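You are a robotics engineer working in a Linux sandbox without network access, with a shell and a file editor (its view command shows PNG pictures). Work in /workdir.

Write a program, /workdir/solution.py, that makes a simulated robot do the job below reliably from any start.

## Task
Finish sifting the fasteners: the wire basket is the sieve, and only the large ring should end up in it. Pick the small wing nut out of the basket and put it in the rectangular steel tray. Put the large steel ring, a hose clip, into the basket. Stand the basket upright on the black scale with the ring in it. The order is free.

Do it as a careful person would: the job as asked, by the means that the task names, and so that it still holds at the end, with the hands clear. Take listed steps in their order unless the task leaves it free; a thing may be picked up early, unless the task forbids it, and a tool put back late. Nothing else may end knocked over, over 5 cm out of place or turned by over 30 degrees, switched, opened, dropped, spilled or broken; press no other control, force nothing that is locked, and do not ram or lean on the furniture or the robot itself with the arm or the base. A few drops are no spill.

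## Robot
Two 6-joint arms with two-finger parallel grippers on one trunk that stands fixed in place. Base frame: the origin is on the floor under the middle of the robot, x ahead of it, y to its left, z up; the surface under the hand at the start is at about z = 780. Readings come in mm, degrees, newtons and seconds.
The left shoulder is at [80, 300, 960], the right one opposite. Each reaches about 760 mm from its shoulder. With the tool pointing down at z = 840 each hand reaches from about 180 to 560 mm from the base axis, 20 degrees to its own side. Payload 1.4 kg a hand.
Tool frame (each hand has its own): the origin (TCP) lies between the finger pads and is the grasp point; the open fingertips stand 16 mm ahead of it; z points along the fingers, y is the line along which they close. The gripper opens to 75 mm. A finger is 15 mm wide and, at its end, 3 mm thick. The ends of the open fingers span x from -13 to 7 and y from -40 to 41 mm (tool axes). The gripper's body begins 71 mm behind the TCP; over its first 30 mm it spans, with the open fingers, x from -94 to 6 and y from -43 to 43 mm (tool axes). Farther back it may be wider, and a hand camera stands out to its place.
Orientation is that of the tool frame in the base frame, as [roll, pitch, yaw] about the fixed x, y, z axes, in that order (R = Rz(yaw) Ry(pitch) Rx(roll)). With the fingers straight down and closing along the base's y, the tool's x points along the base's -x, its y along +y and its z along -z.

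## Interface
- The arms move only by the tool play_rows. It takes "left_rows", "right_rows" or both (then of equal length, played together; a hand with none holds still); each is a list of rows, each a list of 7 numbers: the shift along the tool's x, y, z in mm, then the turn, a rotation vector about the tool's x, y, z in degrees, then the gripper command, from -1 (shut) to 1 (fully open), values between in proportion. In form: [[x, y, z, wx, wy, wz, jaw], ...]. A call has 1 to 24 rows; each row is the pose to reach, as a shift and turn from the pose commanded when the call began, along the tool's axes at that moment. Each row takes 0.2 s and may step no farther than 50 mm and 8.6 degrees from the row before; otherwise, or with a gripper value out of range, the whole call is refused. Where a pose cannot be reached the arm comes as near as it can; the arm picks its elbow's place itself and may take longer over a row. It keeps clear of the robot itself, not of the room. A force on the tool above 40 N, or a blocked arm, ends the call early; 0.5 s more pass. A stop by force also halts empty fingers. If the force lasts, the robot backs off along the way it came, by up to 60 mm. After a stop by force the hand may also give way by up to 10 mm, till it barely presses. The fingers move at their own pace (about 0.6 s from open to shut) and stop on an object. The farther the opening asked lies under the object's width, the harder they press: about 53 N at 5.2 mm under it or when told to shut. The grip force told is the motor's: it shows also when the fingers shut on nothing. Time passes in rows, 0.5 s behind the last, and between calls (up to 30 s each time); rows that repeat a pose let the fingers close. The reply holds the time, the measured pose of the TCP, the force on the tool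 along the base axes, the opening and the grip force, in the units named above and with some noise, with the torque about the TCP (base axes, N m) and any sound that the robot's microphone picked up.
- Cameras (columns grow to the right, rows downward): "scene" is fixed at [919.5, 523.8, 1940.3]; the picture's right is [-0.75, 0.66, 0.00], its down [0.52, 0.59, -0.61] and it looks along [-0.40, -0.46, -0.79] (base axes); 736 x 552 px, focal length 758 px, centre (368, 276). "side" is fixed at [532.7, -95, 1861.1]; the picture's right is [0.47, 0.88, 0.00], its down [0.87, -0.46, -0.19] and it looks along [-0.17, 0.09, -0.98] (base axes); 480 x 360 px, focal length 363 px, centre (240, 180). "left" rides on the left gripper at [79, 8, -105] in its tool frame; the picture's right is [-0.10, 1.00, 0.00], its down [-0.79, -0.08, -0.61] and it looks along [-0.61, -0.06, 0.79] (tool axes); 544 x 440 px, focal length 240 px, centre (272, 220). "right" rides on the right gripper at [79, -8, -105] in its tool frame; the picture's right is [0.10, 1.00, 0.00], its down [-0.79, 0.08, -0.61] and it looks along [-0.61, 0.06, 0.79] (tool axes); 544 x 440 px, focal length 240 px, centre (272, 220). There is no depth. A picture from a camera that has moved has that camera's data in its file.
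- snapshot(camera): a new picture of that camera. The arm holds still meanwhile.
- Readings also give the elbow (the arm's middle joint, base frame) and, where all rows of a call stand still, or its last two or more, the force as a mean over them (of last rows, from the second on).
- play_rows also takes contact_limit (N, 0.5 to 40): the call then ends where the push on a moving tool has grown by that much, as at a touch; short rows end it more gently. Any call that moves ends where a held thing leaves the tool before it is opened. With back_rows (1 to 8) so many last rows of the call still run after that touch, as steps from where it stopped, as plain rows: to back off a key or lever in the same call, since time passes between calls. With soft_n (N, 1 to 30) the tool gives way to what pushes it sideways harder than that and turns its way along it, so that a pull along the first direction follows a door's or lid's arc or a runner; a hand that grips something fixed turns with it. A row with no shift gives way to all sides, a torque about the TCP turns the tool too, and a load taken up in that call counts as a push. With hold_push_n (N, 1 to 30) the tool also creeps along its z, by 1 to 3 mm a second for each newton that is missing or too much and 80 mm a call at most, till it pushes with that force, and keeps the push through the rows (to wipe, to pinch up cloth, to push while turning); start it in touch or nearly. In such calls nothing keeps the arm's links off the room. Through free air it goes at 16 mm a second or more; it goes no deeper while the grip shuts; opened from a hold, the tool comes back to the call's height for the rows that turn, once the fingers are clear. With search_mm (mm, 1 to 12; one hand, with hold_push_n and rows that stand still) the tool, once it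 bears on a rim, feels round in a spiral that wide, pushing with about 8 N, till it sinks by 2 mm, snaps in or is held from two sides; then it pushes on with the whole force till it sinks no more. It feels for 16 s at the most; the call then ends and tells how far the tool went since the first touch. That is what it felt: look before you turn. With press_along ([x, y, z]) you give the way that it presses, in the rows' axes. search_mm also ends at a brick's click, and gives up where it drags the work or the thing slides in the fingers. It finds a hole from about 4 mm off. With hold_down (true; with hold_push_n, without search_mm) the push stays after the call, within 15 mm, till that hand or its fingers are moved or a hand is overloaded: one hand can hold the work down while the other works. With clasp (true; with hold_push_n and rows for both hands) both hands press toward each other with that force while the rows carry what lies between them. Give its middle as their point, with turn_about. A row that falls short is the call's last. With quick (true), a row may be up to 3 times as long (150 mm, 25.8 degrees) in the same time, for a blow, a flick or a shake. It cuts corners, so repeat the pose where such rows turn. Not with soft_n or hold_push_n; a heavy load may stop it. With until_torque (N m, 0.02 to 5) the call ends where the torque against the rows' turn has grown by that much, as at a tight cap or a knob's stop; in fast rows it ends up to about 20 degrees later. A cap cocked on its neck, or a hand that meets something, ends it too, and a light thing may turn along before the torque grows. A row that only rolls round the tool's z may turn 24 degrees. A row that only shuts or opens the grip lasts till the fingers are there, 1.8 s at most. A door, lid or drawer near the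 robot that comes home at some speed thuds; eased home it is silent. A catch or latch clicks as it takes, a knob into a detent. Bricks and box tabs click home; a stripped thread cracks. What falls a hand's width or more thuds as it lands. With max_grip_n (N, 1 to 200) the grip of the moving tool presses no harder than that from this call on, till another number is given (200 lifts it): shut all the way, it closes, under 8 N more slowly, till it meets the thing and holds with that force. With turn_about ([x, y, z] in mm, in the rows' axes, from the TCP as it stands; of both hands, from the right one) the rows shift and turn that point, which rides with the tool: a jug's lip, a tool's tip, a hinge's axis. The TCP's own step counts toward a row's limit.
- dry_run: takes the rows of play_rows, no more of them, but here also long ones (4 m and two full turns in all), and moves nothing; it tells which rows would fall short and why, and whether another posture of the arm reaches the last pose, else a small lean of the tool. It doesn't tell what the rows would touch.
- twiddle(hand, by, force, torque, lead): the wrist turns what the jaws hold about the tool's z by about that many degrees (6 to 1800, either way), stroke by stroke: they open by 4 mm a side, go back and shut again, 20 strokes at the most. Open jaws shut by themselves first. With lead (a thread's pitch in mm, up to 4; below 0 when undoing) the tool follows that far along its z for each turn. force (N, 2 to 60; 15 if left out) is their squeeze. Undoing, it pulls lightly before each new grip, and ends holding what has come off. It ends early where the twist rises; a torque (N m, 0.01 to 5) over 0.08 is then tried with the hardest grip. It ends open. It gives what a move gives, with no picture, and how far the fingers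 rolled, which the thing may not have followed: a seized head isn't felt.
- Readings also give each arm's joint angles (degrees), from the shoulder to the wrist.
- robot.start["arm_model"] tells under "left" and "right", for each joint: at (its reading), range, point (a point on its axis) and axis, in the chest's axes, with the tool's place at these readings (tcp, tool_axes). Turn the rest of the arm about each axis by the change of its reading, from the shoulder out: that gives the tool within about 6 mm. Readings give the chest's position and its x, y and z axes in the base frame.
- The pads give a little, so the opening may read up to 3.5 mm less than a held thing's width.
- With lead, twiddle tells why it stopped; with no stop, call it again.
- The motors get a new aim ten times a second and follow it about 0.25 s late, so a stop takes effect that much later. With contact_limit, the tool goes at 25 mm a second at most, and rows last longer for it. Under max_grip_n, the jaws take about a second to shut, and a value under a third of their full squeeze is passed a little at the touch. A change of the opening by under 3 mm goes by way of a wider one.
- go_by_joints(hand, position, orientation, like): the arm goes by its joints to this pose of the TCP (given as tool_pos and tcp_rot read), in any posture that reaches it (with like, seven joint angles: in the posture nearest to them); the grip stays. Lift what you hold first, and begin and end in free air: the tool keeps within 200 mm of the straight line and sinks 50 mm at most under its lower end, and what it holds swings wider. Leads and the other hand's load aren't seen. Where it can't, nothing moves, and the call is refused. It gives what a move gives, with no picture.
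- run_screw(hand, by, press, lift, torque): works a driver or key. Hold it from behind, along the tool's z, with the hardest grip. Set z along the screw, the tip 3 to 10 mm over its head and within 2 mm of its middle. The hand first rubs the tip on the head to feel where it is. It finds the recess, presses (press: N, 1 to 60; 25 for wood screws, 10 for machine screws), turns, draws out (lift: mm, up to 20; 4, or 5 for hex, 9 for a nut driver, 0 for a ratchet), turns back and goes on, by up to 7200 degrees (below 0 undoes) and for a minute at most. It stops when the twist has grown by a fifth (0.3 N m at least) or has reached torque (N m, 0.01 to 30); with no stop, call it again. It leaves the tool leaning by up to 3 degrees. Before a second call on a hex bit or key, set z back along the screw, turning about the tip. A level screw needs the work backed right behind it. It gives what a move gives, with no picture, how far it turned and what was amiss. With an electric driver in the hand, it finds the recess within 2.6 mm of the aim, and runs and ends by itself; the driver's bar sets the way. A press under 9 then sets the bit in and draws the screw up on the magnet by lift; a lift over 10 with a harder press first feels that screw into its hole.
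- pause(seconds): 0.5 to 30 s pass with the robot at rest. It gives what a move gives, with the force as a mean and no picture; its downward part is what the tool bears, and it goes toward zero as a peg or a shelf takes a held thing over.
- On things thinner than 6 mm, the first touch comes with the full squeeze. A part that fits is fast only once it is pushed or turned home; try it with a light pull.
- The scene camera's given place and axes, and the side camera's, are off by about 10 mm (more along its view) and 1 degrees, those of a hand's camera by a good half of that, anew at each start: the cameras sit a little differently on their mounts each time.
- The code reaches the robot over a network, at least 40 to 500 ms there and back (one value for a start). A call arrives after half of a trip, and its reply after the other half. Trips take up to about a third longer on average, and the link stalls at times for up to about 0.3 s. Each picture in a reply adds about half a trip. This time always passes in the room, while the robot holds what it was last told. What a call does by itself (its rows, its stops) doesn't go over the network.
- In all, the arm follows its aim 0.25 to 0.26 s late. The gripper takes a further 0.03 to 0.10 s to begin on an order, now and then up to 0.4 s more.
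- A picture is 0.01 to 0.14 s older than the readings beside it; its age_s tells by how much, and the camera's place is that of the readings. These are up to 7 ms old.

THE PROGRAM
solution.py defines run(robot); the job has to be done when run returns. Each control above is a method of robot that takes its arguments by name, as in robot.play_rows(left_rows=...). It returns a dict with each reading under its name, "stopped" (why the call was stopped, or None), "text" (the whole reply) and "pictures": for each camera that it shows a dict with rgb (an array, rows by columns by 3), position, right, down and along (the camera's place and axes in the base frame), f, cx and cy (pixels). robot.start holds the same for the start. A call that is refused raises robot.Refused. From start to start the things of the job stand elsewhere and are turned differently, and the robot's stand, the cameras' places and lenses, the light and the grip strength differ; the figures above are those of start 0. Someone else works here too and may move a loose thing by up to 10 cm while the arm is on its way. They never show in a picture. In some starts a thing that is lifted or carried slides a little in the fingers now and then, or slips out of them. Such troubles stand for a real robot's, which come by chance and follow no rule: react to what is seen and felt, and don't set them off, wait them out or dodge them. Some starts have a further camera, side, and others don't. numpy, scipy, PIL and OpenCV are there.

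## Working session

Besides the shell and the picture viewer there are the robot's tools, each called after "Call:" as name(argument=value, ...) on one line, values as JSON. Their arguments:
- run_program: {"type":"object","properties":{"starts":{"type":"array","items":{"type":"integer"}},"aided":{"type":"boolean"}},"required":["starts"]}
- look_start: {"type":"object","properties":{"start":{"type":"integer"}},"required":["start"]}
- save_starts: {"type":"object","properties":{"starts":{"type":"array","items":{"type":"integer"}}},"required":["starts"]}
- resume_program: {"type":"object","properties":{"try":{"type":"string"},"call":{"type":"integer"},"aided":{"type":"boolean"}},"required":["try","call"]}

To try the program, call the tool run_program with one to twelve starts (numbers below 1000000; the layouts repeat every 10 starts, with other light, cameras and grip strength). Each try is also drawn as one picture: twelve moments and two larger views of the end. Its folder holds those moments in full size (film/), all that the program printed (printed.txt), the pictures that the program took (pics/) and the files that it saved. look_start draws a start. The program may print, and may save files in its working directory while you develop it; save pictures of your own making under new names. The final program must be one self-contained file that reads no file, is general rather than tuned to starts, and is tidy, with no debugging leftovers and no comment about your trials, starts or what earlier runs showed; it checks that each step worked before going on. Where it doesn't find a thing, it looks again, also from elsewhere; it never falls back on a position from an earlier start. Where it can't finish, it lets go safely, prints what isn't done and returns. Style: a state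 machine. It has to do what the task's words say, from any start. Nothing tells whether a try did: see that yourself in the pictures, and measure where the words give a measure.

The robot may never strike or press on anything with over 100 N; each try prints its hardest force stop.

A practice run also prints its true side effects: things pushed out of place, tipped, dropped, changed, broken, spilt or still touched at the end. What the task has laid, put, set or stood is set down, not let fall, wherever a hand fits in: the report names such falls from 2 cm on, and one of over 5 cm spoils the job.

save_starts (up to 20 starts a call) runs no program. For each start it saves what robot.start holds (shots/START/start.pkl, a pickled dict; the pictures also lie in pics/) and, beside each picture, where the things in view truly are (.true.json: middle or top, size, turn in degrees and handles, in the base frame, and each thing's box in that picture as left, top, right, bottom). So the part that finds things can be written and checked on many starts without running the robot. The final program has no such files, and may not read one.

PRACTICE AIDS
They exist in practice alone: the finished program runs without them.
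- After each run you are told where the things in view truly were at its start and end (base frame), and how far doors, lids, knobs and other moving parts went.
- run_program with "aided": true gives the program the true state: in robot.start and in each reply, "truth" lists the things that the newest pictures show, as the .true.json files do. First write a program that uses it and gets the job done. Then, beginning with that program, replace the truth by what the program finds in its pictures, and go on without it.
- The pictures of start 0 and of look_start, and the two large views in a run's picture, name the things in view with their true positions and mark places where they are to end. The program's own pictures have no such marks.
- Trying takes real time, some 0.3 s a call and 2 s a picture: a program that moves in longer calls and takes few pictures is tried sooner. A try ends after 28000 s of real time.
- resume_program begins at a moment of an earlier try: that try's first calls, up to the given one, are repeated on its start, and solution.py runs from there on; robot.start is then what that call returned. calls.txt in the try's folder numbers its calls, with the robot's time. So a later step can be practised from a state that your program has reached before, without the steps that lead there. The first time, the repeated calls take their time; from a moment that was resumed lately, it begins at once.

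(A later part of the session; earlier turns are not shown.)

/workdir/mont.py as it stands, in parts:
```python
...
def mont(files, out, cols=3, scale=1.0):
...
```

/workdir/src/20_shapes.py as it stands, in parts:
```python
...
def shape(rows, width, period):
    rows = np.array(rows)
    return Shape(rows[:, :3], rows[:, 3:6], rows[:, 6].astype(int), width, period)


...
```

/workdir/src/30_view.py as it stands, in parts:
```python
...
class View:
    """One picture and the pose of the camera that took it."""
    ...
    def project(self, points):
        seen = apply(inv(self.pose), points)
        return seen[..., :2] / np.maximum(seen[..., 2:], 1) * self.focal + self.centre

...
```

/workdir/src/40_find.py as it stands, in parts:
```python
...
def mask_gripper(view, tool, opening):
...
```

```bash
cd /workdir && ls && wc -l src/* && cat src/10_geometry.py src/20_shapes.py src/30_view.py
```

```text
cams.pkl
dev_log.py
kin.py
ld.py
lib.py
mont.py
pics
probe.py
probe2.py
probe3.py
runs
shots
solution.py
src
start0
t1.py
t2.py
t3.py
t4.py
t5.py
t6.py
t7.py
t8.py
t9.py
view
vis0.py
   80 src/10_geometry.py
  101 src/20_shapes.py
  185 src/30_view.py
   56 src/40_find.py
  200 src/50_arm.py
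   99 src/60_plan.py
  721 total
import itertools
from collections import Counter, namedtuple

import cv2
import numpy as np
from scipy import ndimage
from scipy.spatial.transform import Rotation

# ---------------------------------------------------------------- geometry
# Lengths are in mm and angles in degrees; a pose is a 4 x 4 matrix.

BENCH = 780.0
WORK_AREA = ((140, -560), (700, 500))
UP = np.array([0.0, 0.0, 1.0])
inv = np.linalg.inv
norm = np.linalg.norm


def rot(axes, angles):
    return Rotation.from_euler(axes, angles, degrees=True).as_matrix()


def turn(vector):
    return Rotation.from_rotvec(vector, degrees=True).as_matrix()


def turn_of(pose):
    return Rotation.from_matrix(pose[:3, :3]).as_rotvec(degrees=True)


def frame(axes=None, origin=(0, 0, 0)):
    pose = np.eye(4)
    if axes is not None:
        pose[:3, :3] = axes
    pose[:3, 3] = origin
    return pose


def apply(pose, points):
    return np.asarray(points, float) @ pose[:3, :3].T + pose[:3, 3]


def shifted(pose, by):
    return frame(pose[:3, :3], pose[:3, 3] + by)


def raised(pose, by):
    return shifted(pose, by * UP)


def yaw_of(pose):
    return np.degrees(np.arctan2(pose[1, 0], pose[0, 0]))


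def tilt_of(pose):
    return np.degrees(np.arccos(np.clip(pose[2, 2], -1, 1)))


def levelled(pose):
    return frame(rot("z", yaw_of(pose)), pose[:3, 3])


def facing_like(pose, other):
    """Of the two poses of a thing with like ends, the one that is turned like the other."""
    return pose if pose[:3, 0] @ other[:3, 0] >= 0 else pose @ frame(rot("z", 180))


def gap(a, b):
    return norm(a[:3, 3] - b[:3, 3])


def between(a, b, share):
    step = inv(a) @ b
    return a @ frame(turn(share * turn_of(step)), share * step[:3, 3])


def unit(vectors):
    return vectors / np.maximum(norm(vectors, axis=-1, keepdims=True), 1e-9)


# ---------------------------------------------------------------- shapes
# A shape is a set of points on the lines by which a thing is recognised:
# bright wires, edges that are bright on their left, and edges of any kind.

WIRE, BRIGHT_EDGE, EDGE = range(3)
Shape = namedtuple("Shape", "points tangents kinds width period")


def line(corners, spacing, kind):
    corners = np.array(corners, float)
    rows = []
    for a, b in zip(corners, corners[1:]):
        count = max(1, round(norm(b - a) / spacing))
        for share in (np.arange(count) + 0.5) / count:
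            rows.append([*(a + share * (b - a)), *unit(b - a), kind])
    return rows


def outline(centre, half_x, half_y, radius, spacing, kind):
    """A level rectangle with rounded corners, anticlockwise."""
    corners = []
    pieces = max(1, round(1.57 * radius / spacing))
    for k, (sx, sy) in enumerate(((1, 1), (-1, 1), (-1, -1), (1, -1))):
        for angle in (k + np.linspace(0, 1, pieces + 1 if radius else 1)) * np.pi / 2:
            corner = (sx * (half_x - radius) + radius * np.cos(angle),
                      sy * (half_y - radius) + radius * np.sin(angle), 0)
            if not corners or norm(np.subtract(corner, corners[-1])) > 0.01:
                corners.append(corner)
    if norm(np.subtract(corners[0], corners[-1])) > 0.01:
        corners.append(corners[0])
    return line(np.add(corners, centre), spacing, kind)


def shape(rows, width, period):
    rows = np.array(rows)
    return Shape(rows[:, :3], rows[:, 3:6], rows[:, 6].astype(int), width, period)


BASKET_HALF = np.array([68.3, 48.2])
BASKET_FLOOR, BASKET_RIM, HANDLE_TOP = 8.0, 47.1, 61.8
HANDLE_HALF = np.array([86.5, 30.1])
WIRE_PITCH = 13.65
TRAY_HALF, TRAY_FLOOR, TRAY_RIM = np.array([105.0, 80.0]), 1.5, 22.0
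SCALE_HALF, SCALE_TOP = np.array([85.0, 110.0]), 18.0
PAN_CENTRE = np.array([0.0, 18.0, SCALE_TOP])
RING_RADIUS, RING_TOP = 20.5, 10.5


def basket_lines():
    (a, b), (u, v) = BASKET_HALF, HANDLE_HALF
    rows = outline((0, 0, BASKET_RIM), a, b, 0, 5, WIRE)
    for s in (-1, 1):
        handle = [(s * (a + 2), -v), (s * u, -v), (s * u, v), (s * (a + 2), v)]
        rows += line([(x, y, HANDLE_TOP) for x, y in handle], 4, WIRE)
        rows += line([(-54.6, s * v, 2.9), (54.6, s * v, 2.9)], WIRE_PITCH, WIRE)
    for x in np.arange(-5, 6) * WIRE_PITCH:
        rows += line([(x, -44, 6.8), (x, 44, 6.8)], 11, WIRE)
    return rows


def inside_out(rows):
    return [[x, y, z, -dx, -dy, -dz, kind] for x, y, z, dx, dy, dz, kind in rows]


def tray_lines():
    top = (0, 0, TRAY_RIM)
    return (outline(top, *TRAY_HALF, 18, 6, BRIGHT_EDGE)
            + inside_out(outline(top, *(TRAY_HALF - 5), 13, 9, BRIGHT_EDGE)))


def scale_lines():
    body = outline((0, 0, SCALE_TOP), *SCALE_HALF, 22, 10, EDGE)
    display = outline((0, -86, SCALE_TOP), 31, 12.5, 0, 3, BRIGHT_EDGE)
    logo = line([(-20, 88, SCALE_TOP), (20, 88, SCALE_TOP)], 4, BRIGHT_EDGE)
    logo += line([(20, 94, SCALE_TOP), (-20, 94, SCALE_TOP)], 4, BRIGHT_EDGE)
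    return body + display + logo


SHAPES = {
    "basket": shape(basket_lines(), 3.0, 180),
    "tray": shape(tray_lines(), 2.0, 180),
    "scale": shape(scale_lines(), 2.0, 360),
    "ring": shape(outline((0, 0, RING_TOP), *[RING_RADIUS] * 3, 3, WIRE), 1.2, 0),
}

# A finger's outline as its own hand's camera sees it; y counts from its pad.
FINGER_BACK = np.array([(6.9, 1.7, 15), (7.3, 4.3, -0.5), (7.3, 6.7, -13.2), (7.4, 13.3, -29.3),
                        (7.4, 19.9, -45.2)])
FINGER_SLOPE = np.array([(-4, -0.3, 15.9), (-18.3, 0.2, 2.6), (-29.2, -0.1, -16), (-42.5, 0.1, -34.8)])


def on_finger(points, opening, sign):
    return (points + (0, opening / 2, 0)) * (1, sign, 1)


def finger_shape(opening):
    edges = (FINGER_BACK, FINGER_SLOPE) if opening > 35 else (FINGER_BACK,)
    return shape([row for sign in (-1, 1) for edge in edges
                  for row in line(on_finger(edge, opening, sign), 2.5, EDGE)], 1.5, 0)


# ---------------------------------------------------------------- pictures

Sighting = namedtuple("Sighting", "pose score")
NOTHING = Sighting(None, 0.0)


def camera_pose(picture):
    axes = np.transpose([picture["right"], picture["down"], picture["along"]])
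    return frame(Rotation.from_matrix(axes).as_matrix(), picture["position"])


class View:
    """One picture and the pose of the camera that took it."""

    def __init__(self, picture, pose=None):
        self.rgb = np.asarray(picture["rgb"], np.float32)
        self.log = np.log(self.rgb.mean(2) + 12)
        self.clear = np.ones(self.log.shape, np.float32)
        self.pose = camera_pose(picture) if pose is None else pose
        self.focal = picture["f"]
        self.centre = np.array([picture["cx"], picture["cy"]]) - 0.5
        self.filtered = {}

    def slopes(self, sigma):
        sigma = round(sigma / 0.4) * 0.4
        if sigma not in self.filtered:
            self.filtered[sigma] = derivatives(self.log, sigma)
        return self.filtered[sigma]

    def project(self, points):
        seen = apply(inv(self.pose), points)
        return seen[..., :2] / np.maximum(seen[..., 2:], 1) * self.focal + self.centre

    def pixels_per_mm(self, point):
        return self.focal / max(apply(inv(self.pose), point)[2], 50)

    @staticmethod
    def sample(image, pixels, border=cv2.BORDER_REPLICATE):
        pixels = np.clip(pixels, -9, 9999).astype(np.float32)
        return cv2.remap(image, pixels[..., 0], pixels[..., 1], cv2.INTER_LINEAR,
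                         borderMode=border)

    def shows(self, pixels):
        return self.sample(self.clear, pixels, cv2.BORDER_CONSTANT) > 0.99

    def plan(self, plane, xs, ys):
        """Where the points of a grid in a plane lie in the picture."""
        x, y = np.meshgrid(xs, ys, indexing="ij")
        return self.project(apply(plane, np.stack([x, y, 0 * x], -1)))


def trace(view, form, pose):
    """A shape's pixels, its lines' directions there, and the blur that suits their width."""
    points = apply(pose, form.points)
    pixels = view.project(points)
    along = unit(view.project(points + form.tangents @ pose[:3, :3].T) - pixels)
    return pixels, along, max(0.8, form.width * view.pixels_per_mm(points.mean(0)) / 3)


def profiles(view, form, pose, reach):
    """How much the picture looks like each of a shape's lines, across that line."""
    pixels, along, sigma = trace(view, form, pose)
    across = along[:, ::-1] * (1, -1)
    step, pad = 0.25, int(14 * sigma)
    offsets = np.arange(-round(reach / step) - pad, round(reach / step) + pad + 1) * step
    spots = pixels[:, None] + offsets[:, None] * across[:, None]
    level = sum(view.sample(view.log, spots + k * along[:, None]) for k in (-1.2, 0, 1.2)) / 3
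    level -= level.mean(1, keepdims=True)
    slope, bend = (ndimage.gaussian_filter1d(level, sigma / step, 1, order) * (sigma / step) ** order
                   for order in (1, 2))
    response = np.choose(form.kinds[:, None], [-bend / 0.07, slope / 0.07, abs(slope) / 0.05])
    keep = slice(pad, -pad)
    return pixels, across, offsets[keep], response[:, keep] * view.shows(spots[:, keep])


def derivatives(image, sigma):
    """First and second derivatives along the two axes of an array."""
    image = image - cv2.GaussianBlur(image, (0, 0), 12)
    return [ndimage.gaussian_filter(image, sigma, order) * sigma ** sum(order)
            for order in ((1, 0), (0, 1), (2, 0), (1, 1), (0, 2))]


def line_strength(slopes, c, s, kind):
    """From 0 to 1, how clearly a line of this kind runs in the direction (c, s)."""
    dx, dy, xx, xy, yy = slopes
    if kind == WIRE:
        across = -(s * s * xx - 2 * s * c * xy + c * c * yy)
        along = 2 * abs(c * c * xx + 2 * s * c * xy + s * s * yy)
        along = along + 1.5 * abs(s * c * (yy - xx) + (c * c - s * s) * xy)
    else:
        across, along = c * dy - s * dx, 2 * abs(c * dx + s * dy)
    excess = ((abs(across) if kind == EDGE else across) - along).clip(0)
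    return excess / (excess + (0.015 if kind == EDGE else 0.03))


def strengths(view, form, pose, shifts=((0, 0, 0),)):
    """Each point's line strength, and whether it is in view, for some shifts of a pose."""
    pixels, along, sigma = trace(view, form, pose)
    pixels = view.project(apply(pose, form.points)[:, None] + shifts)
    slopes = [view.sample(image, pixels) for image in view.slopes(sigma)]
    choices = [line_strength(slopes, along[:, 1:], along[:, :1], kind) for kind in range(3)]
    return np.choose(form.kinds[:, None], choices), view.shows(pixels)


def likeness(view, form, pose):
    """From 0 to 1, how well the picture shows a shape at this pose."""
    strength, shown = strengths(view, form, pose)
    return strength[shown].sum() / max(shown.sum(), 0.7 * len(shown))


def refine(pairs, pose, spread, reaches=(5, 4, 3, 2, 2, 1.5)):
    """Pull a pose onto the lines in (view, shape) pairs.

    spread is how far it may be off: three shifts and three turns in its own axes.
    """
    def moved(x):
        return pose @ frame(turn(x[3:] * spread[3:]), x[:3] * spread[:3])

    spread, x = np.array(spread, float), np.zeros(6)
    for reach in reaches:
        now, nudged = moved(x), [moved(x + 0.01 * e) for e in np.eye(6)]
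        rows, errors, trust = [], [], []
        for view, form in pairs:
            pixels, across, offsets, response = profiles(view, form, now, reach)
            peaks = response * (response >= ndimage.maximum_filter1d(response, 3, 1))
            peaks[:, [0, -1]] = 0
            best = (np.sqrt(peaks.clip(0)) * np.exp(-0.4 * (offsets / reach) ** 2)).argmax(1)
            rows.append(np.transpose([((view.project(apply(p, form.points)) - pixels) * across).sum(1)
                                      for p in nudged]) / 0.01)
            errors.append(offsets[best])
            trust.append(np.clip(peaks[np.arange(len(best)), best], 0, 1) ** 2)
        rows, errors, trust = map(np.concatenate, (rows, errors, trust))
        change = np.zeros(6)
        for tolerance in reach * np.array([1, 0.5, 0.33, 0.33]):
            weighted = rows.T * trust / (1 + ((errors - rows @ change) / tolerance) ** 2)
            change = np.linalg.solve(weighted @ rows + 0.4 * np.eye(6), weighted @ errors - 0.4 * x)
        x += change
    return Sighting(moved(x), np.mean([likeness(view, form, moved(x)) for view, form in pairs]))


def line_maps(view, plane, xs, ys, kind, bins):
    """For each direction, where a plane shows lines of one kind, on a grid half as fine."""
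    pixels = view.plan(plane, xs, ys)
    level = view.sample(cv2.GaussianBlur(view.log, (0, 0), 0.6), pixels)
    shown = ndimage.binary_erosion(view.shows(pixels), iterations=2)
    slopes = derivatives(level, 1.1)
    maps = (line_strength(slopes, float(np.cos(angle)), float(np.sin(angle)), kind) * shown
            for angle in np.arange(bins) * 2 * np.pi / bins)
    return [cv2.dilate(strength, np.ones((3, 3)))[::2, ::2].copy() for strength in maps]


def search(view, form, area, height=BENCH, count=6):
    """The likeliest poses of a shape that stands level at this height within an area."""
    cell, bins = 3.0, 24
    low, high = np.array(area, float)
    pad = int(norm(form.points[:, :2], axis=1).max() / cell) + 2
    size = ((high - low) / cell).astype(int) + 1
    xs, ys = (low[k] + np.arange(-2 * pad, 2 * (size[k] + pad)) * cell / 2 for k in (0, 1))
    layers = list(zip(form.points[:, 2].round(), form.kinds))
    maps = {(z, kind): line_maps(view, frame(origin=(0, 0, height + z)), xs, ys, kind, bins)
            for z, kind in set(layers)}
    yaws = np.arange(0, max(form.period, 1), 4)
    headings = np.degrees(np.arctan2(form.tangents[:, 1], form.tangents[:, 0]))
    scores = np.zeros((len(yaws), *size), np.float32)
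    for yaw, score in zip(yaws, scores):
        cells = (form.points @ rot("z", yaw).T / cell).round().astype(int) + pad
        ways = ((headings + yaw) * bins / 360).round().astype(int) % bins
        for (i, j, _), way, layer in zip(cells, ways, layers):
            score += maps[layer][way][i:i + size[0], j:j + size[1]]
    poses = []
    for _ in range(count):
        k, i, j = np.unravel_index(scores.argmax(), scores.shape)
        poses.append(frame(rot("z", yaws[k]), (low[0] + i * cell, low[1] + j * cell, height)))
        scores[np.arange(k - 2, k + 3) % len(yaws), max(i - 3, 0):i + 4, max(j - 3, 0):j + 4] = 0
    return poses


def best_of(sightings):
    return max(sightings, key=lambda sighting: sighting.score, default=NOTHING)


def around(pose, reach):
    return pose[:2, 3] - reach, pose[:2, 3] + reach
```

```bash
cd /workdir && cat src/40_find.py src/50_arm.py src/60_plan.py
```

```text
# ---------------------------------------------------------------- finding things

FOUND = {"basket": 0.45, "tray": 0.42, "scale": 0.5, "ring": 0.5}


def mask_gripper(view, tool, opening):
    parts = [[(-45, -70, -62), (-45, 70, -62), (-45, 70, -125), (-45, -70, -125)],
             [(8, -22 - opening / 2, -60), (8, 42 - opening / 2, -60),
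              (8, 42 - opening / 2, -95), (8, -22 - opening / 2, -95)]]
    for sign in (-1, 1):
        edge = np.vstack([[(-70, 0, -75)], FINGER_SLOPE[::-1], [(7, 0, 16.5)], FINGER_BACK,
                          [(8, 25, -56), (8, 25, -90)]])
        parts.append(on_finger(edge, opening, sign))
    for part in parts:
        cv2.fillPoly(view.clear, [view.project(apply(tool, part)).round().astype(np.int32)], 0)
    view.clear = cv2.erode(view.clear, np.ones((5, 5)))


def find_fingers(pictures, mount):
    """Where the open fingers truly are, in the tool frame that the camera's mount implies."""
    form = finger_shape(FULLY_OPEN)
    views = [View(picture, mount) for picture in pictures]
    shifts = np.array(list(itertools.product(np.arange(-21, 22, 1.5), repeat=3)))
    scores = np.concatenate([
        sum(strengths(view, form._replace(width=2.2), frame(), part)[0].mean(0) for view in views)
        for part in np.array_split(shifts, 8)])
    return best_of(refine([(view, form) for view in views], frame(origin=shifts[k]),
                          (5, 5, 5, 0.5, 0.5, 0.5), (3, 2, 1.5, 1.5))
                   for k in np.argsort(-scores)[:4])


def grounded(view, pose, height):
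    """The pose, slid along the line of sight to a known height and set level."""
    ray = (pose - view.pose)[:3, 3]
    return levelled(shifted(pose, ray * (height - pose[2, 3]) / ray[2]))


def fit(view, name, guesses, lean):
    """The best fit of a thing from some guesses, which may be tilted by about lean."""
    pairs, spread = [(view, SHAPES[name])], (8, 8, 6, lean, lean, 4)
    best = best_of(refine(pairs, guess, spread, reaches) for guess in guesses
                   for reaches in ((3, 2, 2, 1.5), (7, 5, 4, 3, 2, 1.5)))
    while name == "basket" and best.score:
        other = best_of(refine(pairs, best.pose @ frame(origin=(k * WIRE_PITCH, 0, 0)), spread)
                        for k in (-1, 0, 1))
        if other.score < best.score + 0.01:
            break
        best = other
    return best


def find(view, name, area, lean=1.0, heights=(BENCH,)):
    guesses = [pose for height in heights for pose in search(view, SHAPES[name], area, height)]
    return fit(view, name, guesses, lean)


# ---------------------------------------------------------------- arms

SIGN = {"left": 1, "right": -1}
UPPER_ARM, FOREARM, ELBOW_KINK, WRIST = 264.0, 252.25, 13.77, 74.1
WRIST_TO_TCP = np.array([44.1, 0, 166.2])
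FULLY_OPEN = 75.0
TRAVEL_HEIGHT = BENCH + 125


class Setback(Exception):
    """A step did not work; the state machine looks again and retries."""


def shoulder(side):
    return np.array([60.0, 300 * SIGN[side], 960])


def nominal_mount(side):
    s = SIGN[side]
    return camera_pose({"right": (-0.0975 * s, 0.9952, 0), "down": (-0.787, -0.0771 * s, -0.6122),
                        "along": (-0.6093, -0.0596 * s, 0.7907), "position": (79, 7.8 * s, -104.7)})


def pointing_down(yaw, pitch=0, roll=0):
    """Tool axes; with pitch the fingers point away from the hand's camera."""
    return rot("ZYX", (yaw, 180 - pitch, roll))


def wrist_angles(azimuth, axes):
    m = rot("z", -azimuth) @ axes
    return np.degrees([np.arctan2(m[0, 2], m[2, 2]) % (2 * np.pi),
                       np.arcsin(np.clip(-m[1, 2], -1, 1)), np.arctan2(m[1, 0], m[1, 1])])


def joints_of(side, pose):
    """Azimuth, shoulder, elbow, and the hand's pitch, side tilt and roll."""
    wrist = apply(pose, -WRIST_TO_TCP) - shoulder(side)
    azimuth = np.degrees(np.arctan2(wrist[1], wrist[0]))
    pitch, tilt, roll = wrist_angles(azimuth, pose[:3, :3])
    out = norm(wrist[:2]) - 20 - WRIST * np.sin(np.radians(pitch))
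    up = wrist[2] - WRIST * np.cos(np.radians(pitch))
    cosine = (out ** 2 + up ** 2 - UPPER_ARM ** 2 - FOREARM ** 2) / (2 * UPPER_ARM * FOREARM)
    bend = np.arccos(np.clip(cosine, -1, 1))
    lean = np.arctan2(out, up) - np.arctan2(FOREARM * np.sin(bend), UPPER_ARM + FOREARM * np.cos(bend))
    return np.array([azimuth, np.degrees(lean), np.degrees(bend) + ELBOW_KINK, pitch, tilt, roll])


def hand_axes(joints):
    return rot("z", joints[0]) @ rot("YXZ", joints[3:])


class Arm:
    """One arm. Poses are true ones: the readings, corrected by what its camera has seen."""

    def __init__(self, robot, side):
        self.robot, self.side = robot, side
        self.note(robot.start)
        self.command = self.reading
        self.jaw = FULLY_OPEN
        self.wrist_error = np.zeros(6)
        self.height_error = 0.0
        self.mount = nominal_mount(side)
        self.calibrated = False
        self.parked = False

    def note(self, reply):
        self.reading = frame(rot("xyz", reply[f"{self.side}_tcp_rot"]), reply[f"{self.side}_tool_pos"])
        self.opening = reply[f"{self.side}_opening"]
        self.upward_force = reply[f"{self.side}_force"][2]

    def corrected(self, pose, sign=1):
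        axes = hand_axes(joints_of(self.side, pose) + sign * self.wrist_error)
        return frame(axes, pose[:3, 3] + sign * self.height_error * UP)

    def as_read(self, pose):
        guess = self.corrected(pose, -1)
        return guess @ inv(self.corrected(guess)) @ pose

    @property
    def pose(self):
        return self.corrected(self.reading)

    def learn(self, seen, known):
        """Correct the readings, given a thing's seen pose and its known axes and height."""
        joints, tool = joints_of(self.side, self.reading), self.pose
        fix = known[:3, :3] @ seen[:3, :3].T
        self.wrist_error[3:] = wrist_angles(joints[0], fix @ tool[:3, :3]) - joints[3:]
        self.height_error += known[2, 3] - tool[2, 3] - fix[2] @ (seen - tool)[:3, 3]

    def slack(self, pose):
        """Degrees left to the nearest joint limit at this pose."""
        _, lean, elbow, pitch, tilt, roll = joints_of(self.side, self.corrected(pose, -1))
        return min(elbow - 24, 165 - elbow, 88 - abs(pitch - lean - elbow), 88 - abs(tilt),
                   118 - abs(roll))

    def within_reach(self, pose):
        """The pose, leaning outward if the arm needs that."""
        axis = unit(np.cross(pose[:3, 3] - shoulder(self.side), UP))
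        for lean in range(0, 50, 2):
            leaning = frame(turn(lean * axis) @ pose[:3, :3], pose[:3, 3])
            if self.slack(leaning) > 1:
                return leaning
        return pose

    def play(self, commands, **options):
        """Run through commanded poses; False if the arm was stopped on the way."""
        while commands:
            part, commands = commands[:16], commands[16:]
            steps = [inv(self.command) @ pose for pose in part]
            rows = [[*map(float, (*step[:3, 3], *turn_of(step), 2 * self.jaw / FULLY_OPEN - 1))]
                    for step in steps]
            reply = self.robot.play_rows(**{f"{self.side}_rows": rows}, **options)
            self.note(reply)
            if reply["stopped"]:
                passed = [between(a, b, share) for a, b in zip([self.command] + part, part)
                          for share in np.linspace(0, 1, 21)]
                self.command = min(passed, key=lambda pose: gap(pose, self.reading)
                                   + norm(turn_of(inv(pose) @ self.reading)))
                return False
            self.command = part[-1]
        return True

    def path(self, goals, step):
        """Commands along straight lines through some poses, with the wrist turning evenly."""
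        here, commands = self.corrected(self.command), [self.command]
        for goal in goals:
            a, b = joints_of(self.side, here), joints_of(self.side, goal)
            count = int(max(gap(here, goal) / step, abs(b - a)[[0, 3, 4, 5]].max() / 6)) + 1
            for share in np.arange(1, count + 1) / count:
                origin = here[:3, 3] + share * (goal - here)[:3, 3]
                pose = self.as_read(self.within_reach(frame(hand_axes(a + share * (b - a)), origin)))
                pieces = int(norm(turn_of(inv(commands[-1]) @ pose)) / 7) + 1
                commands += [between(commands[-1], pose, (k + 1) / pieces) for k in range(pieces)]
            here = goal
        return commands[1:] + commands[-1:]

    def move(self, *goals, step=35):
        if not self.play(self.path(goals, step)):
            raise Setback(f"the {self.side} arm was stopped on its way")

    def travel(self, goal, height=TRAVEL_HEIGHT, step=35):
        """Go up to a safe height, across, and down to the goal."""
        self.parked = False
        over = [raised(pose, height - pose[2, 3]) for pose in (self.corrected(self.command), goal)
                if pose[2, 3] < height - 3]
        self.move(*over, goal, step=step)

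    def park(self):
        if not self.parked:
            self.travel(frame(pointing_down(0), (240, 400 * SIGN[self.side], 1010)))
            self.parked = True

    def nudge(self, goal, step=10, **options):
        """Shift the command by what the hand still lacks of the goal."""
        wanted = self.as_read(goal)
        target = frame(wanted[:3, :3], (self.command + wanted - self.reading)[:3, 3])
        count = int(max(gap(self.command, target) / step,
                        norm(turn_of(inv(self.command) @ target)) / 4)) + 1
        return self.play([between(self.command, target, min(k / count, 1))
                          for k in range(1, count + 2)], **options)

    def settle(self, goal, within=1.2, height_within=1.0):
        """Work off the sag and the friction; True if the hand got to the goal."""
        for attempt in range(5):
            error = (goal - self.pose)[:3, 3]
            pressing = self.upward_force > 4 and error[2] < 0
            if pressing:
                error[2] = 0
            if norm(error[:2]) < within and abs(error[2]) < height_within:
                break
            self.nudge(frame(goal[:3, :3], self.pose[:3, 3] + error * (0.8 if attempt else 1)))
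        return gap(self.pose, goal) < 4

    def lower(self, goal):
        """Sink to the goal, or until something bears the hand; returns the height left."""
        for _ in range(4):
            before = self.pose
            if self.nudge(goal, contact_limit=6) or gap(before, self.pose) < 2:
                break
        return self.pose[2, 3] - goal[2, 3]

    def rise(self, by):
        self.move(raised(self.corrected(self.command), by), step=14)

    def set_jaw(self, opening, **options):
        self.jaw = float(np.clip(opening, 0, FULLY_OPEN))
        self.play([self.command] * 3, **options)

    def picture(self):
        return self.robot.snapshot(camera=self.side)["pictures"][self.side]

    def view(self):
        """A picture from this hand, with the gripper masked out."""
        picture = self.picture()
        self.reading = camera_pose(picture) @ inv(nominal_mount(self.side))
        view = View(picture, self.pose @ self.mount)
        mask_gripper(view, self.pose, self.opening)
        return view


# ---------------------------------------------------------------- planning

PAD = np.array([1.0, 0.0, 11.0])
Box = namedtuple("Box", "pose centre half")
ROBOT_BODY = [Box(frame(), (0, 0, 850), (195, 440, 50)), Box(frame(), (-20, 0, 1200), (70, 70, 350))]


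def walls(pose, half, thickness, height):
    (a, b), t, h = half, thickness / 2, height / 2
    return [box for s in (-1, 1) for box in (Box(pose, (s * a, 0, h), (t, b + t, h)),
                                             Box(pose, (0, s * b, h), (a + t, t, h)))]


def boxes_of(name, pose):
    if name == "basket":
        return (walls(pose, BASKET_HALF, 3.5, BASKET_RIM + 2)
                + [Box(pose, (s * 77.5, 0, 56), (11, 32, 8)) for s in (-1, 1)])
    if name == "tray":
        return walls(pose, TRAY_HALF - 4, 8, TRAY_RIM) + walls(pose, TRAY_HALF - 10, 6, 12)
    if name == "scale":
        return [Box(pose, (0, 0, 4), (*SCALE_HALF, 4)), Box(pose, (55, -86, 16), (12, 12, 8)),
                *walls(pose, SCALE_HALF - 1, 2, SCALE_TOP)]
    return []


def hand_points(opening):
    """Points on the fingers, the gripper's body and the camera, in the tool frame."""
    points = []
    for z in np.arange(16, -63, -4):
        back = np.interp(-z, (-16, 31, 50, 62), (-4, -50, -88, -94))
        thickness = np.interp(-z, (-16, 13, 47, 62), (2.5, 7, 22, 24))
        for x in np.linspace(back, 7, 2 + int((7 - back) / 12)):
            points += [(x, s * (opening / 2 + y), z) for s in (-1, 1) for y in (0, thickness)]
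    points += itertools.product((-94, -60, -25, 7), (-45, -15, 15, 45), (-66, -100))
    points += itertools.product((60, 100), (-28, 28), (-88, -130))
    return np.array(points, float)


def clearance(points, boxes):
    least = np.inf
    for box in boxes:
        beyond = abs(apply(inv(box.pose), points) - box.centre) - box.half
        least = min(least, (norm(beyond.clip(0), axis=1) + beyond.max(1).clip(None, 0)).min())
    return least


def tip_height(pose, opening):
    return apply(pose, list(itertools.product((-4, 7), (-opening / 2, opening / 2), (16,))))[:, 2].min()


def tips_at(axes, spot, opening):
    """The pose with the pads over a spot and the lowest fingertip at its height."""
    pose = frame(axes, spot - axes @ PAD)
    return raised(pose, spot[2] - tip_height(pose, opening))


Option = namedtuple("Option", "cost arm pose opening")


def choose(options, boxes, hover, room=8):
    """The cheapest option that is in reach and free, also on the way down from hover above it."""
    best, hands = None, {}
    for option in sorted(options, key=lambda option: option.cost):
        if best and option.cost >= best.cost:
            break
        slack = min(option.arm.slack(option.pose), option.arm.slack(raised(option.pose, hover)))
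        if slack < 4:
            continue
        if option.opening not in hands:
            hands[option.opening] = hand_points(option.opening)
        points = apply(option.pose, hands[option.opening])
        free = clearance(np.vstack([points + z * UP for z in (0, 15, 30, 45)]), boxes)
        cost = option.cost + 1.5 * max(0, 14 - slack) + 5 * max(0, room - free)
        if free > 0.5 and (best is None or cost < best.cost):
            best = option._replace(cost=cost)
    if best is None:
        raise Setback("no free pose of the hand is in reach")
    return best


def postures(yaws, pitches=range(-10, 51, 5), rolls=(0, -6, 6, -12, 12, -20, 20, -30, 30)):
    """Tool axes with their costs: a slight pitch and level fingers are best."""
    for yaw, pitch, roll in itertools.product(yaws, pitches, rolls):
        yield 0.5 * abs(pitch - 12) + 1.5 * abs(roll), pointing_down(yaw, pitch, roll)


def viewpoint(arm, spot, distance, yaw=0):
    """A pose from which the hand's camera looks down on a spot, clear of the fingers."""
    in_view = apply(arm.mount, distance * unit(np.array([0, -0.42, 1])))
    options = []
    for swing, pitch, roll in itertools.product((0, -20, 20, -45, 45, -70, 70), range(-10, 60, 6),
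                                                (0, -10, 10, -20, 20)):
        axes = pointing_down(yaw + swing, pitch, roll)
        pose = frame(axes, spot - axes @ in_view)
        pose = raised(pose, max(0, BENCH + 110 - pose[2, 3]))
        options.append(Option(np.hypot(pitch + 10, roll) + 0.3 * abs(swing), arm, pose, FULLY_OPEN))
    return choose(options, ROBOT_BODY, 0, 20).pose
```

```bash
cd /workdir && cat lib.py mont.py dev_log.py probe3.py t8.py; ls runs
```

```text
import glob, pickle, json, time, sys
for _f in sorted(glob.glob('/workdir/src/[0-8]*.py')): exec(compile(open(_f).read(),_f,'exec'))
from mont import mont
np.set_printoptions(suppress=True,linewidth=170)
NAMES={'wire basket':'basket','drain tray':'tray','parts scale':'scale','hose clip':'ring','wing nut':'nut'}
def truth(things): return {NAMES[t['name']]:frame(rot('z',t['yaw']),t['centre'][:2]+[t['foot_top_z'][0]]) for t in things if t['name'] in NAMES}
def start(s): return pickle.load(open(f'shots/{s}/start.pkl','rb')), truth(json.load(open(f'shots/{s}/pics/000_scene.true.json'))['things'])
def snaps(run):
    out=[];last={}
    for k,c,tag,r in pickle.load(open(f'runs/{run}/log.pkl','rb')):
        if k=='move': last=r
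        else: out.append((c,tag,{**last,**r}))
    return out
def ortho(v,T,z,hx,hy,res,grid=10,gamma=.7):
    im=v.sample(v.rgb,v.plan(T@frame(origin=(0,0,z)),np.arange(-hx,hx,res),np.arange(-hy,hy,res)))[:,:,::-1]
    im=(255*(im/255)**gamma).astype(np.uint8).copy()
    if grid: g=round(grid/res); im[::g,::5]=(0,255,255); im[::5,::g]=(0,255,255)
    return im
def draw(v,items,k=1):
    im=cv2.resize(v.rgb[:,:,::-1].astype(np.uint8),None,fx=k,fy=k,interpolation=cv2.INTER_CUBIC)
    for P,col in items:
        for u in np.clip(v.project(P),-50,2000): cv2.circle(im,tuple((((u+.5)*k-.5)*8).astype(int)),6,col,-1,shift=3)
    return im
import cv2, numpy as np, sys
def mont(files, out, cols=3, scale=1.0):
    ims=[cv2.imread(f) if isinstance(f,str) else f for f in files]
    ims=[cv2.resize(i,None,fx=scale,fy=scale,interpolation=cv2.INTER_AREA if scale<1 else cv2.INTER_CUBIC) if scale!=1 else i for i in ims]
    h=max(i.shape[0] for i in ims); w=max(i.shape[1] for i in ims)
    rows=(len(ims)+cols-1)//cols
    M=np.zeros((rows*h,cols*w,3),np.uint8)
    for k,i in enumerate(ims):
        if i.ndim==2: i=cv2.cvtColor(i,cv2.COLOR_GRAY2BGR)
        M[(k//cols)*h:(k//cols)*h+i.shape[0],(k%cols)*w:(k%cols)*w+i.shape[1]]=i
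    cv2.imwrite(out,M)
if __name__=='__main__':
    mont(sys.argv[4:],sys.argv[1],int(sys.argv[2]),float(sys.argv[3]))
# ---- development logging
import pickle as _pk
np.set_printoptions(suppress=True, linewidth=170, precision=1)
_LOG = []
class _Spy:
    def __init__(s, robot): s.r = robot; s.start = robot.start; s.Refused = robot.Refused; s.truth = {}; s.n = 0; s.t = 0; s.keep(robot.start)
    def keep(s, reply):
        for t in reply.get('truth') or []: s.truth[t['name']] = t
        s.t = reply.get('time_s', s.t)
    def __getattr__(s, name):
        def call(**k):
            reply = getattr(s.r, name)(**k); s.n += 1; s.keep(reply)
            if reply['stopped']: print(f'  [{s.n}] STOP', reply['stopped'][11:80])
            return reply
        return call
_view = Arm.view
def _logged_view(self):
    v = _view(self)
    _LOG.append(dict(n=self.robot.n, side=self.side, png=cv2.imencode('.png', v.rgb.astype(np.uint8))[1], pose=v.pose, f=v.focal, tool=self.pose, opening=self.opening, truth=dict(self.robot.truth), tag=getattr(self.robot, 'tag', None) if 'tag' in self.robot.__dict__ else None))
    return v
Arm.view = _logged_view
def _save(): _pk.dump(_LOG, open('views.pkl', 'wb'))
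def run(robot):
    robot = _Spy(robot)
    try: main(robot)
    finally: _save()
def main(robot):
    rng = np.random.default_rng(int(robot.start['pictures']['scene']['f'] * 10))
    def tp(n): t = robot.truth[n]; return frame(rot('z', t['yaw']), t['centre'][:2] + [t['foot_top_z'][0]])
    arms = {s: Arm(robot, s) for s in SIGN}; a = arms['right']
    f = find_fingers([robot.start['pictures']['right']], a.mount); a.mount = inv(f.pose) @ a.mount
    arms['left'].park()
    B = tp('wire basket'); a.travel(viewpoint(a, B[:3, 3] + 25 * UP, 270))
    for _ in range(2):
        s = find(a.view(), 'basket', around(B, 100), 4); B = facing_like(tp('wire basket'), s.pose); print('basket', s.score, (s.pose - B)[:3, 3], turn_of(s.pose @ inv(B))); a.learn(s.pose, B)
    off = (s.pose - B)[:3, 3]
    for where, h in (('basket', 45), ('table', 70), ('tray', 0), ('tray', 60), ('table', 50), ('basket', 60), ('basket', 25), ('table', 80), (None, 0)):
        t = robot.truth['wing nut']; c = np.array(t['centre'])
        for d, yaw in ((260, 0), (200, 20), (200, 80)):
            robot.tag = 'nut'; a.travel(viewpoint(a, c, d, yaw)); v = a.view()
        t = robot.truth['wing nut']; c = np.array(t['centre']); print('nut', t['centre'], t['yaw'], t['tilt'], t['foot_top_z'])
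        if where is None: break
        B = tp('wire basket'); inb = (abs(apply(inv(B), c)[:2]) < BASKET_HALF).all(); intray = (abs(apply(inv(tp('drain tray')), c)[:2]) < TRAY_HALF).all()
        boxes = ROBOT_BODY + boxes_of('basket', B) + boxes_of('tray', tp('drain tray'))
        spot = np.r_[c[:2], BENCH + (9 if inb else 3 if intray else 1)]; op = 30 if t['tilt'] < 20 else 38
        try: o = choose([Option(k, a, tips_at(R, spot, op), op) for k, R in postures([t['yaw'], t['yaw'] + 180])], boxes, 70)
        except Setback as e: print(e); break
        a.jaw = op; a.travel(raised(shifted(o.pose, off), 70)); robot.tag = 'hover'; v = a.view()
        if inb:
            B = tp('wire basket'); s = fit(v, 'basket', [shifted(B, off)], 1)
            if s.score < .4 or norm(np.array(robot.truth['wing nut']['centre']) - c) > 2: continue
            off = (s.pose - B)[:3, 3]; print(' hover basket', round(s.score, 2), off, turn_of(s.pose @ inv(B)))
        G = shifted(o.pose, off); a.settle(raised(G, 60), 2, 9); left = a.lower(G); ok = a.settle(G); robot.tag = 'down'; a.view()
        a.set_jaw(0); print(' grasp cost', round(o.cost), 'tilt', round(180 - tilt_of(G)), 'left', round(left, 1), ok, (a.pose - G)[:3, 3], a.upward_force, 'opening', a.opening)
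        try:
            a.rise(70); robot.tag = 'held'; a.view(); print(' held', a.opening, robot.truth['wing nut']['centre'], robot.truth['wing nut']['tilt'])
            Y = tp('drain tray')
            if where == 'basket': goal = apply(B, [rng.uniform(-20, 20), rng.uniform(-10, 10), 9 + h]); yaw = 90 + rng.uniform(-40, 20)
            elif where == 'tray': goal = apply(Y, [rng.uniform(-30, 30), rng.uniform(-20, 20), 3.5 + h]); yaw = rng.uniform(-40, 80)
            else: goal = B[:3, 3] + [-120, 50 + rng.uniform(-10, 10), h]; yaw = rng.uniform(40, 110)
            P = tips_at(pointing_down(yaw, 180 - tilt_of(G) + (rng.uniform(-15, 15) if h else 0), rng.uniform(-15, 15) if h > 30 else 0), goal + off, 12)
            a.travel(raised(P, 25)); a.lower(P); a.settle(P)
        except Setback as e: print(e)
        a.set_jaw(32); a.rise(50); a.jaw = 75; robot.tag = 'after'; a.view()
from lib import *
acc={}; R={}
t0=time.time()
for s in range(40):
    d,tr=start(s)
    for c in ('scene','side'):
        if c not in d['pictures']: continue
        v=View(d['pictures'][c])
        for name,form in SHAPES.items():
            L=[refine([(v,form)],p,(10,10,8,1,1,5)) for p in search(v,form,WORK_AREA,count=15 if name=="ring" else 5)]
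            L=[x for x in L if abs(x.pose[2,3]-780)<45]
            ok=lambda x: norm((x.pose-tr[name])[:2,3])<55
            g=best_of([x for x in L if ok(x)]); b=best_of([x for x in L if not ok(x)])
            R.setdefault((name,c),[]).append((s,g.score,b.score,*((g.pose-tr[name])[:3,3] if g.score else (0,0,0)),(yaw_of(g.pose)-yaw_of(tr[name])+90)%180-90 if g.score else 0))
            if g.score>.6 and name in('scale','tray'): acc.setdefault(name,[]).append(ortho(v,g.pose,form.points[0,2],*((100,120) if name=='scale' else (120,100)),.4,0))
print(time.time()-t0)
for k,r in R.items():
    r=np.array(r); print(k,len(r),'good',np.sort(r[:,1])[[0,1,2,4,8,len(r)//2]].round(2),'bad',np.sort(r[:,2])[[-1,-2,-3,-8]].round(2),'wrong',r[r[:,1]<r[:,2],0],'std',r[:,3:].std(0).round(1))
out=[np.mean(a,0).astype(np.uint8) for a in acc.values()]
for im in out: im[::25,::5]=(0,255,255); im[::5,::25]=(0,255,255)
mont(out,'view/a.png',2)
002_start0
003_start0
003_start3
004_start0
004_start5
004_start8
006_start0
007_start4
008_start12
008_start4
```

```bash
cd /workdir && cat >> lib.py <<'EOF'
def views(run):
    out=[]
    for e in pickle.load(open(f'runs/{run}/views.pkl','rb')):
        rgb=cv2.imdecode(e['png'],1)
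        v=View(dict(rgb=rgb,f=e['f'],cx=rgb.shape[1]/2,cy=rgb.shape[0]/2),e['pose'])
        if e.get('tool') is not None: mask_gripper(v,e['tool'],e['opening'])
        e['v']=v; out.append(e)
    return out
def crop(v,p,half=45,k=3):
    u=v.project(np.array(p,float)); 
    im=cv2.getRectSubPix(v.rgb[:,:,::-1].astype(np.uint8),(2*half,2*half),tuple(map(float,np.clip(u,0,540))))
    return cv2.resize(im,None,fx=k,fy=k,interpolation=cv2.INTER_CUBIC)
EOF
cat > t10.py <<'EOF'
from lib import *
ims=[]
for run in ('008_start4','008_start12'):
    for i,e in enumerate(views(run)):
        t=e['truth']['wing nut']
        if e['tag'] in('nut','hover'):
            im=crop(e['v'],t['centre'],42,2); cv2.putText(im,f"{i} {e['tag']} {t['tilt']:.0f}",(2,12),0,.4,(0,255,255)); ims.append(im)
print(t)
mont(ims,'view/a.png',10)
EOF
rm -f view/a.png; python t10.py
```

```text
{'name': 'wing nut', 'centre': [358.0, -238.0, 798.0], 'size': [38.0, 12.0, 19.0], 'yaw': -132.0, 'tilt': 168, 'foot_top_z': [785.0, 811.0]}
```

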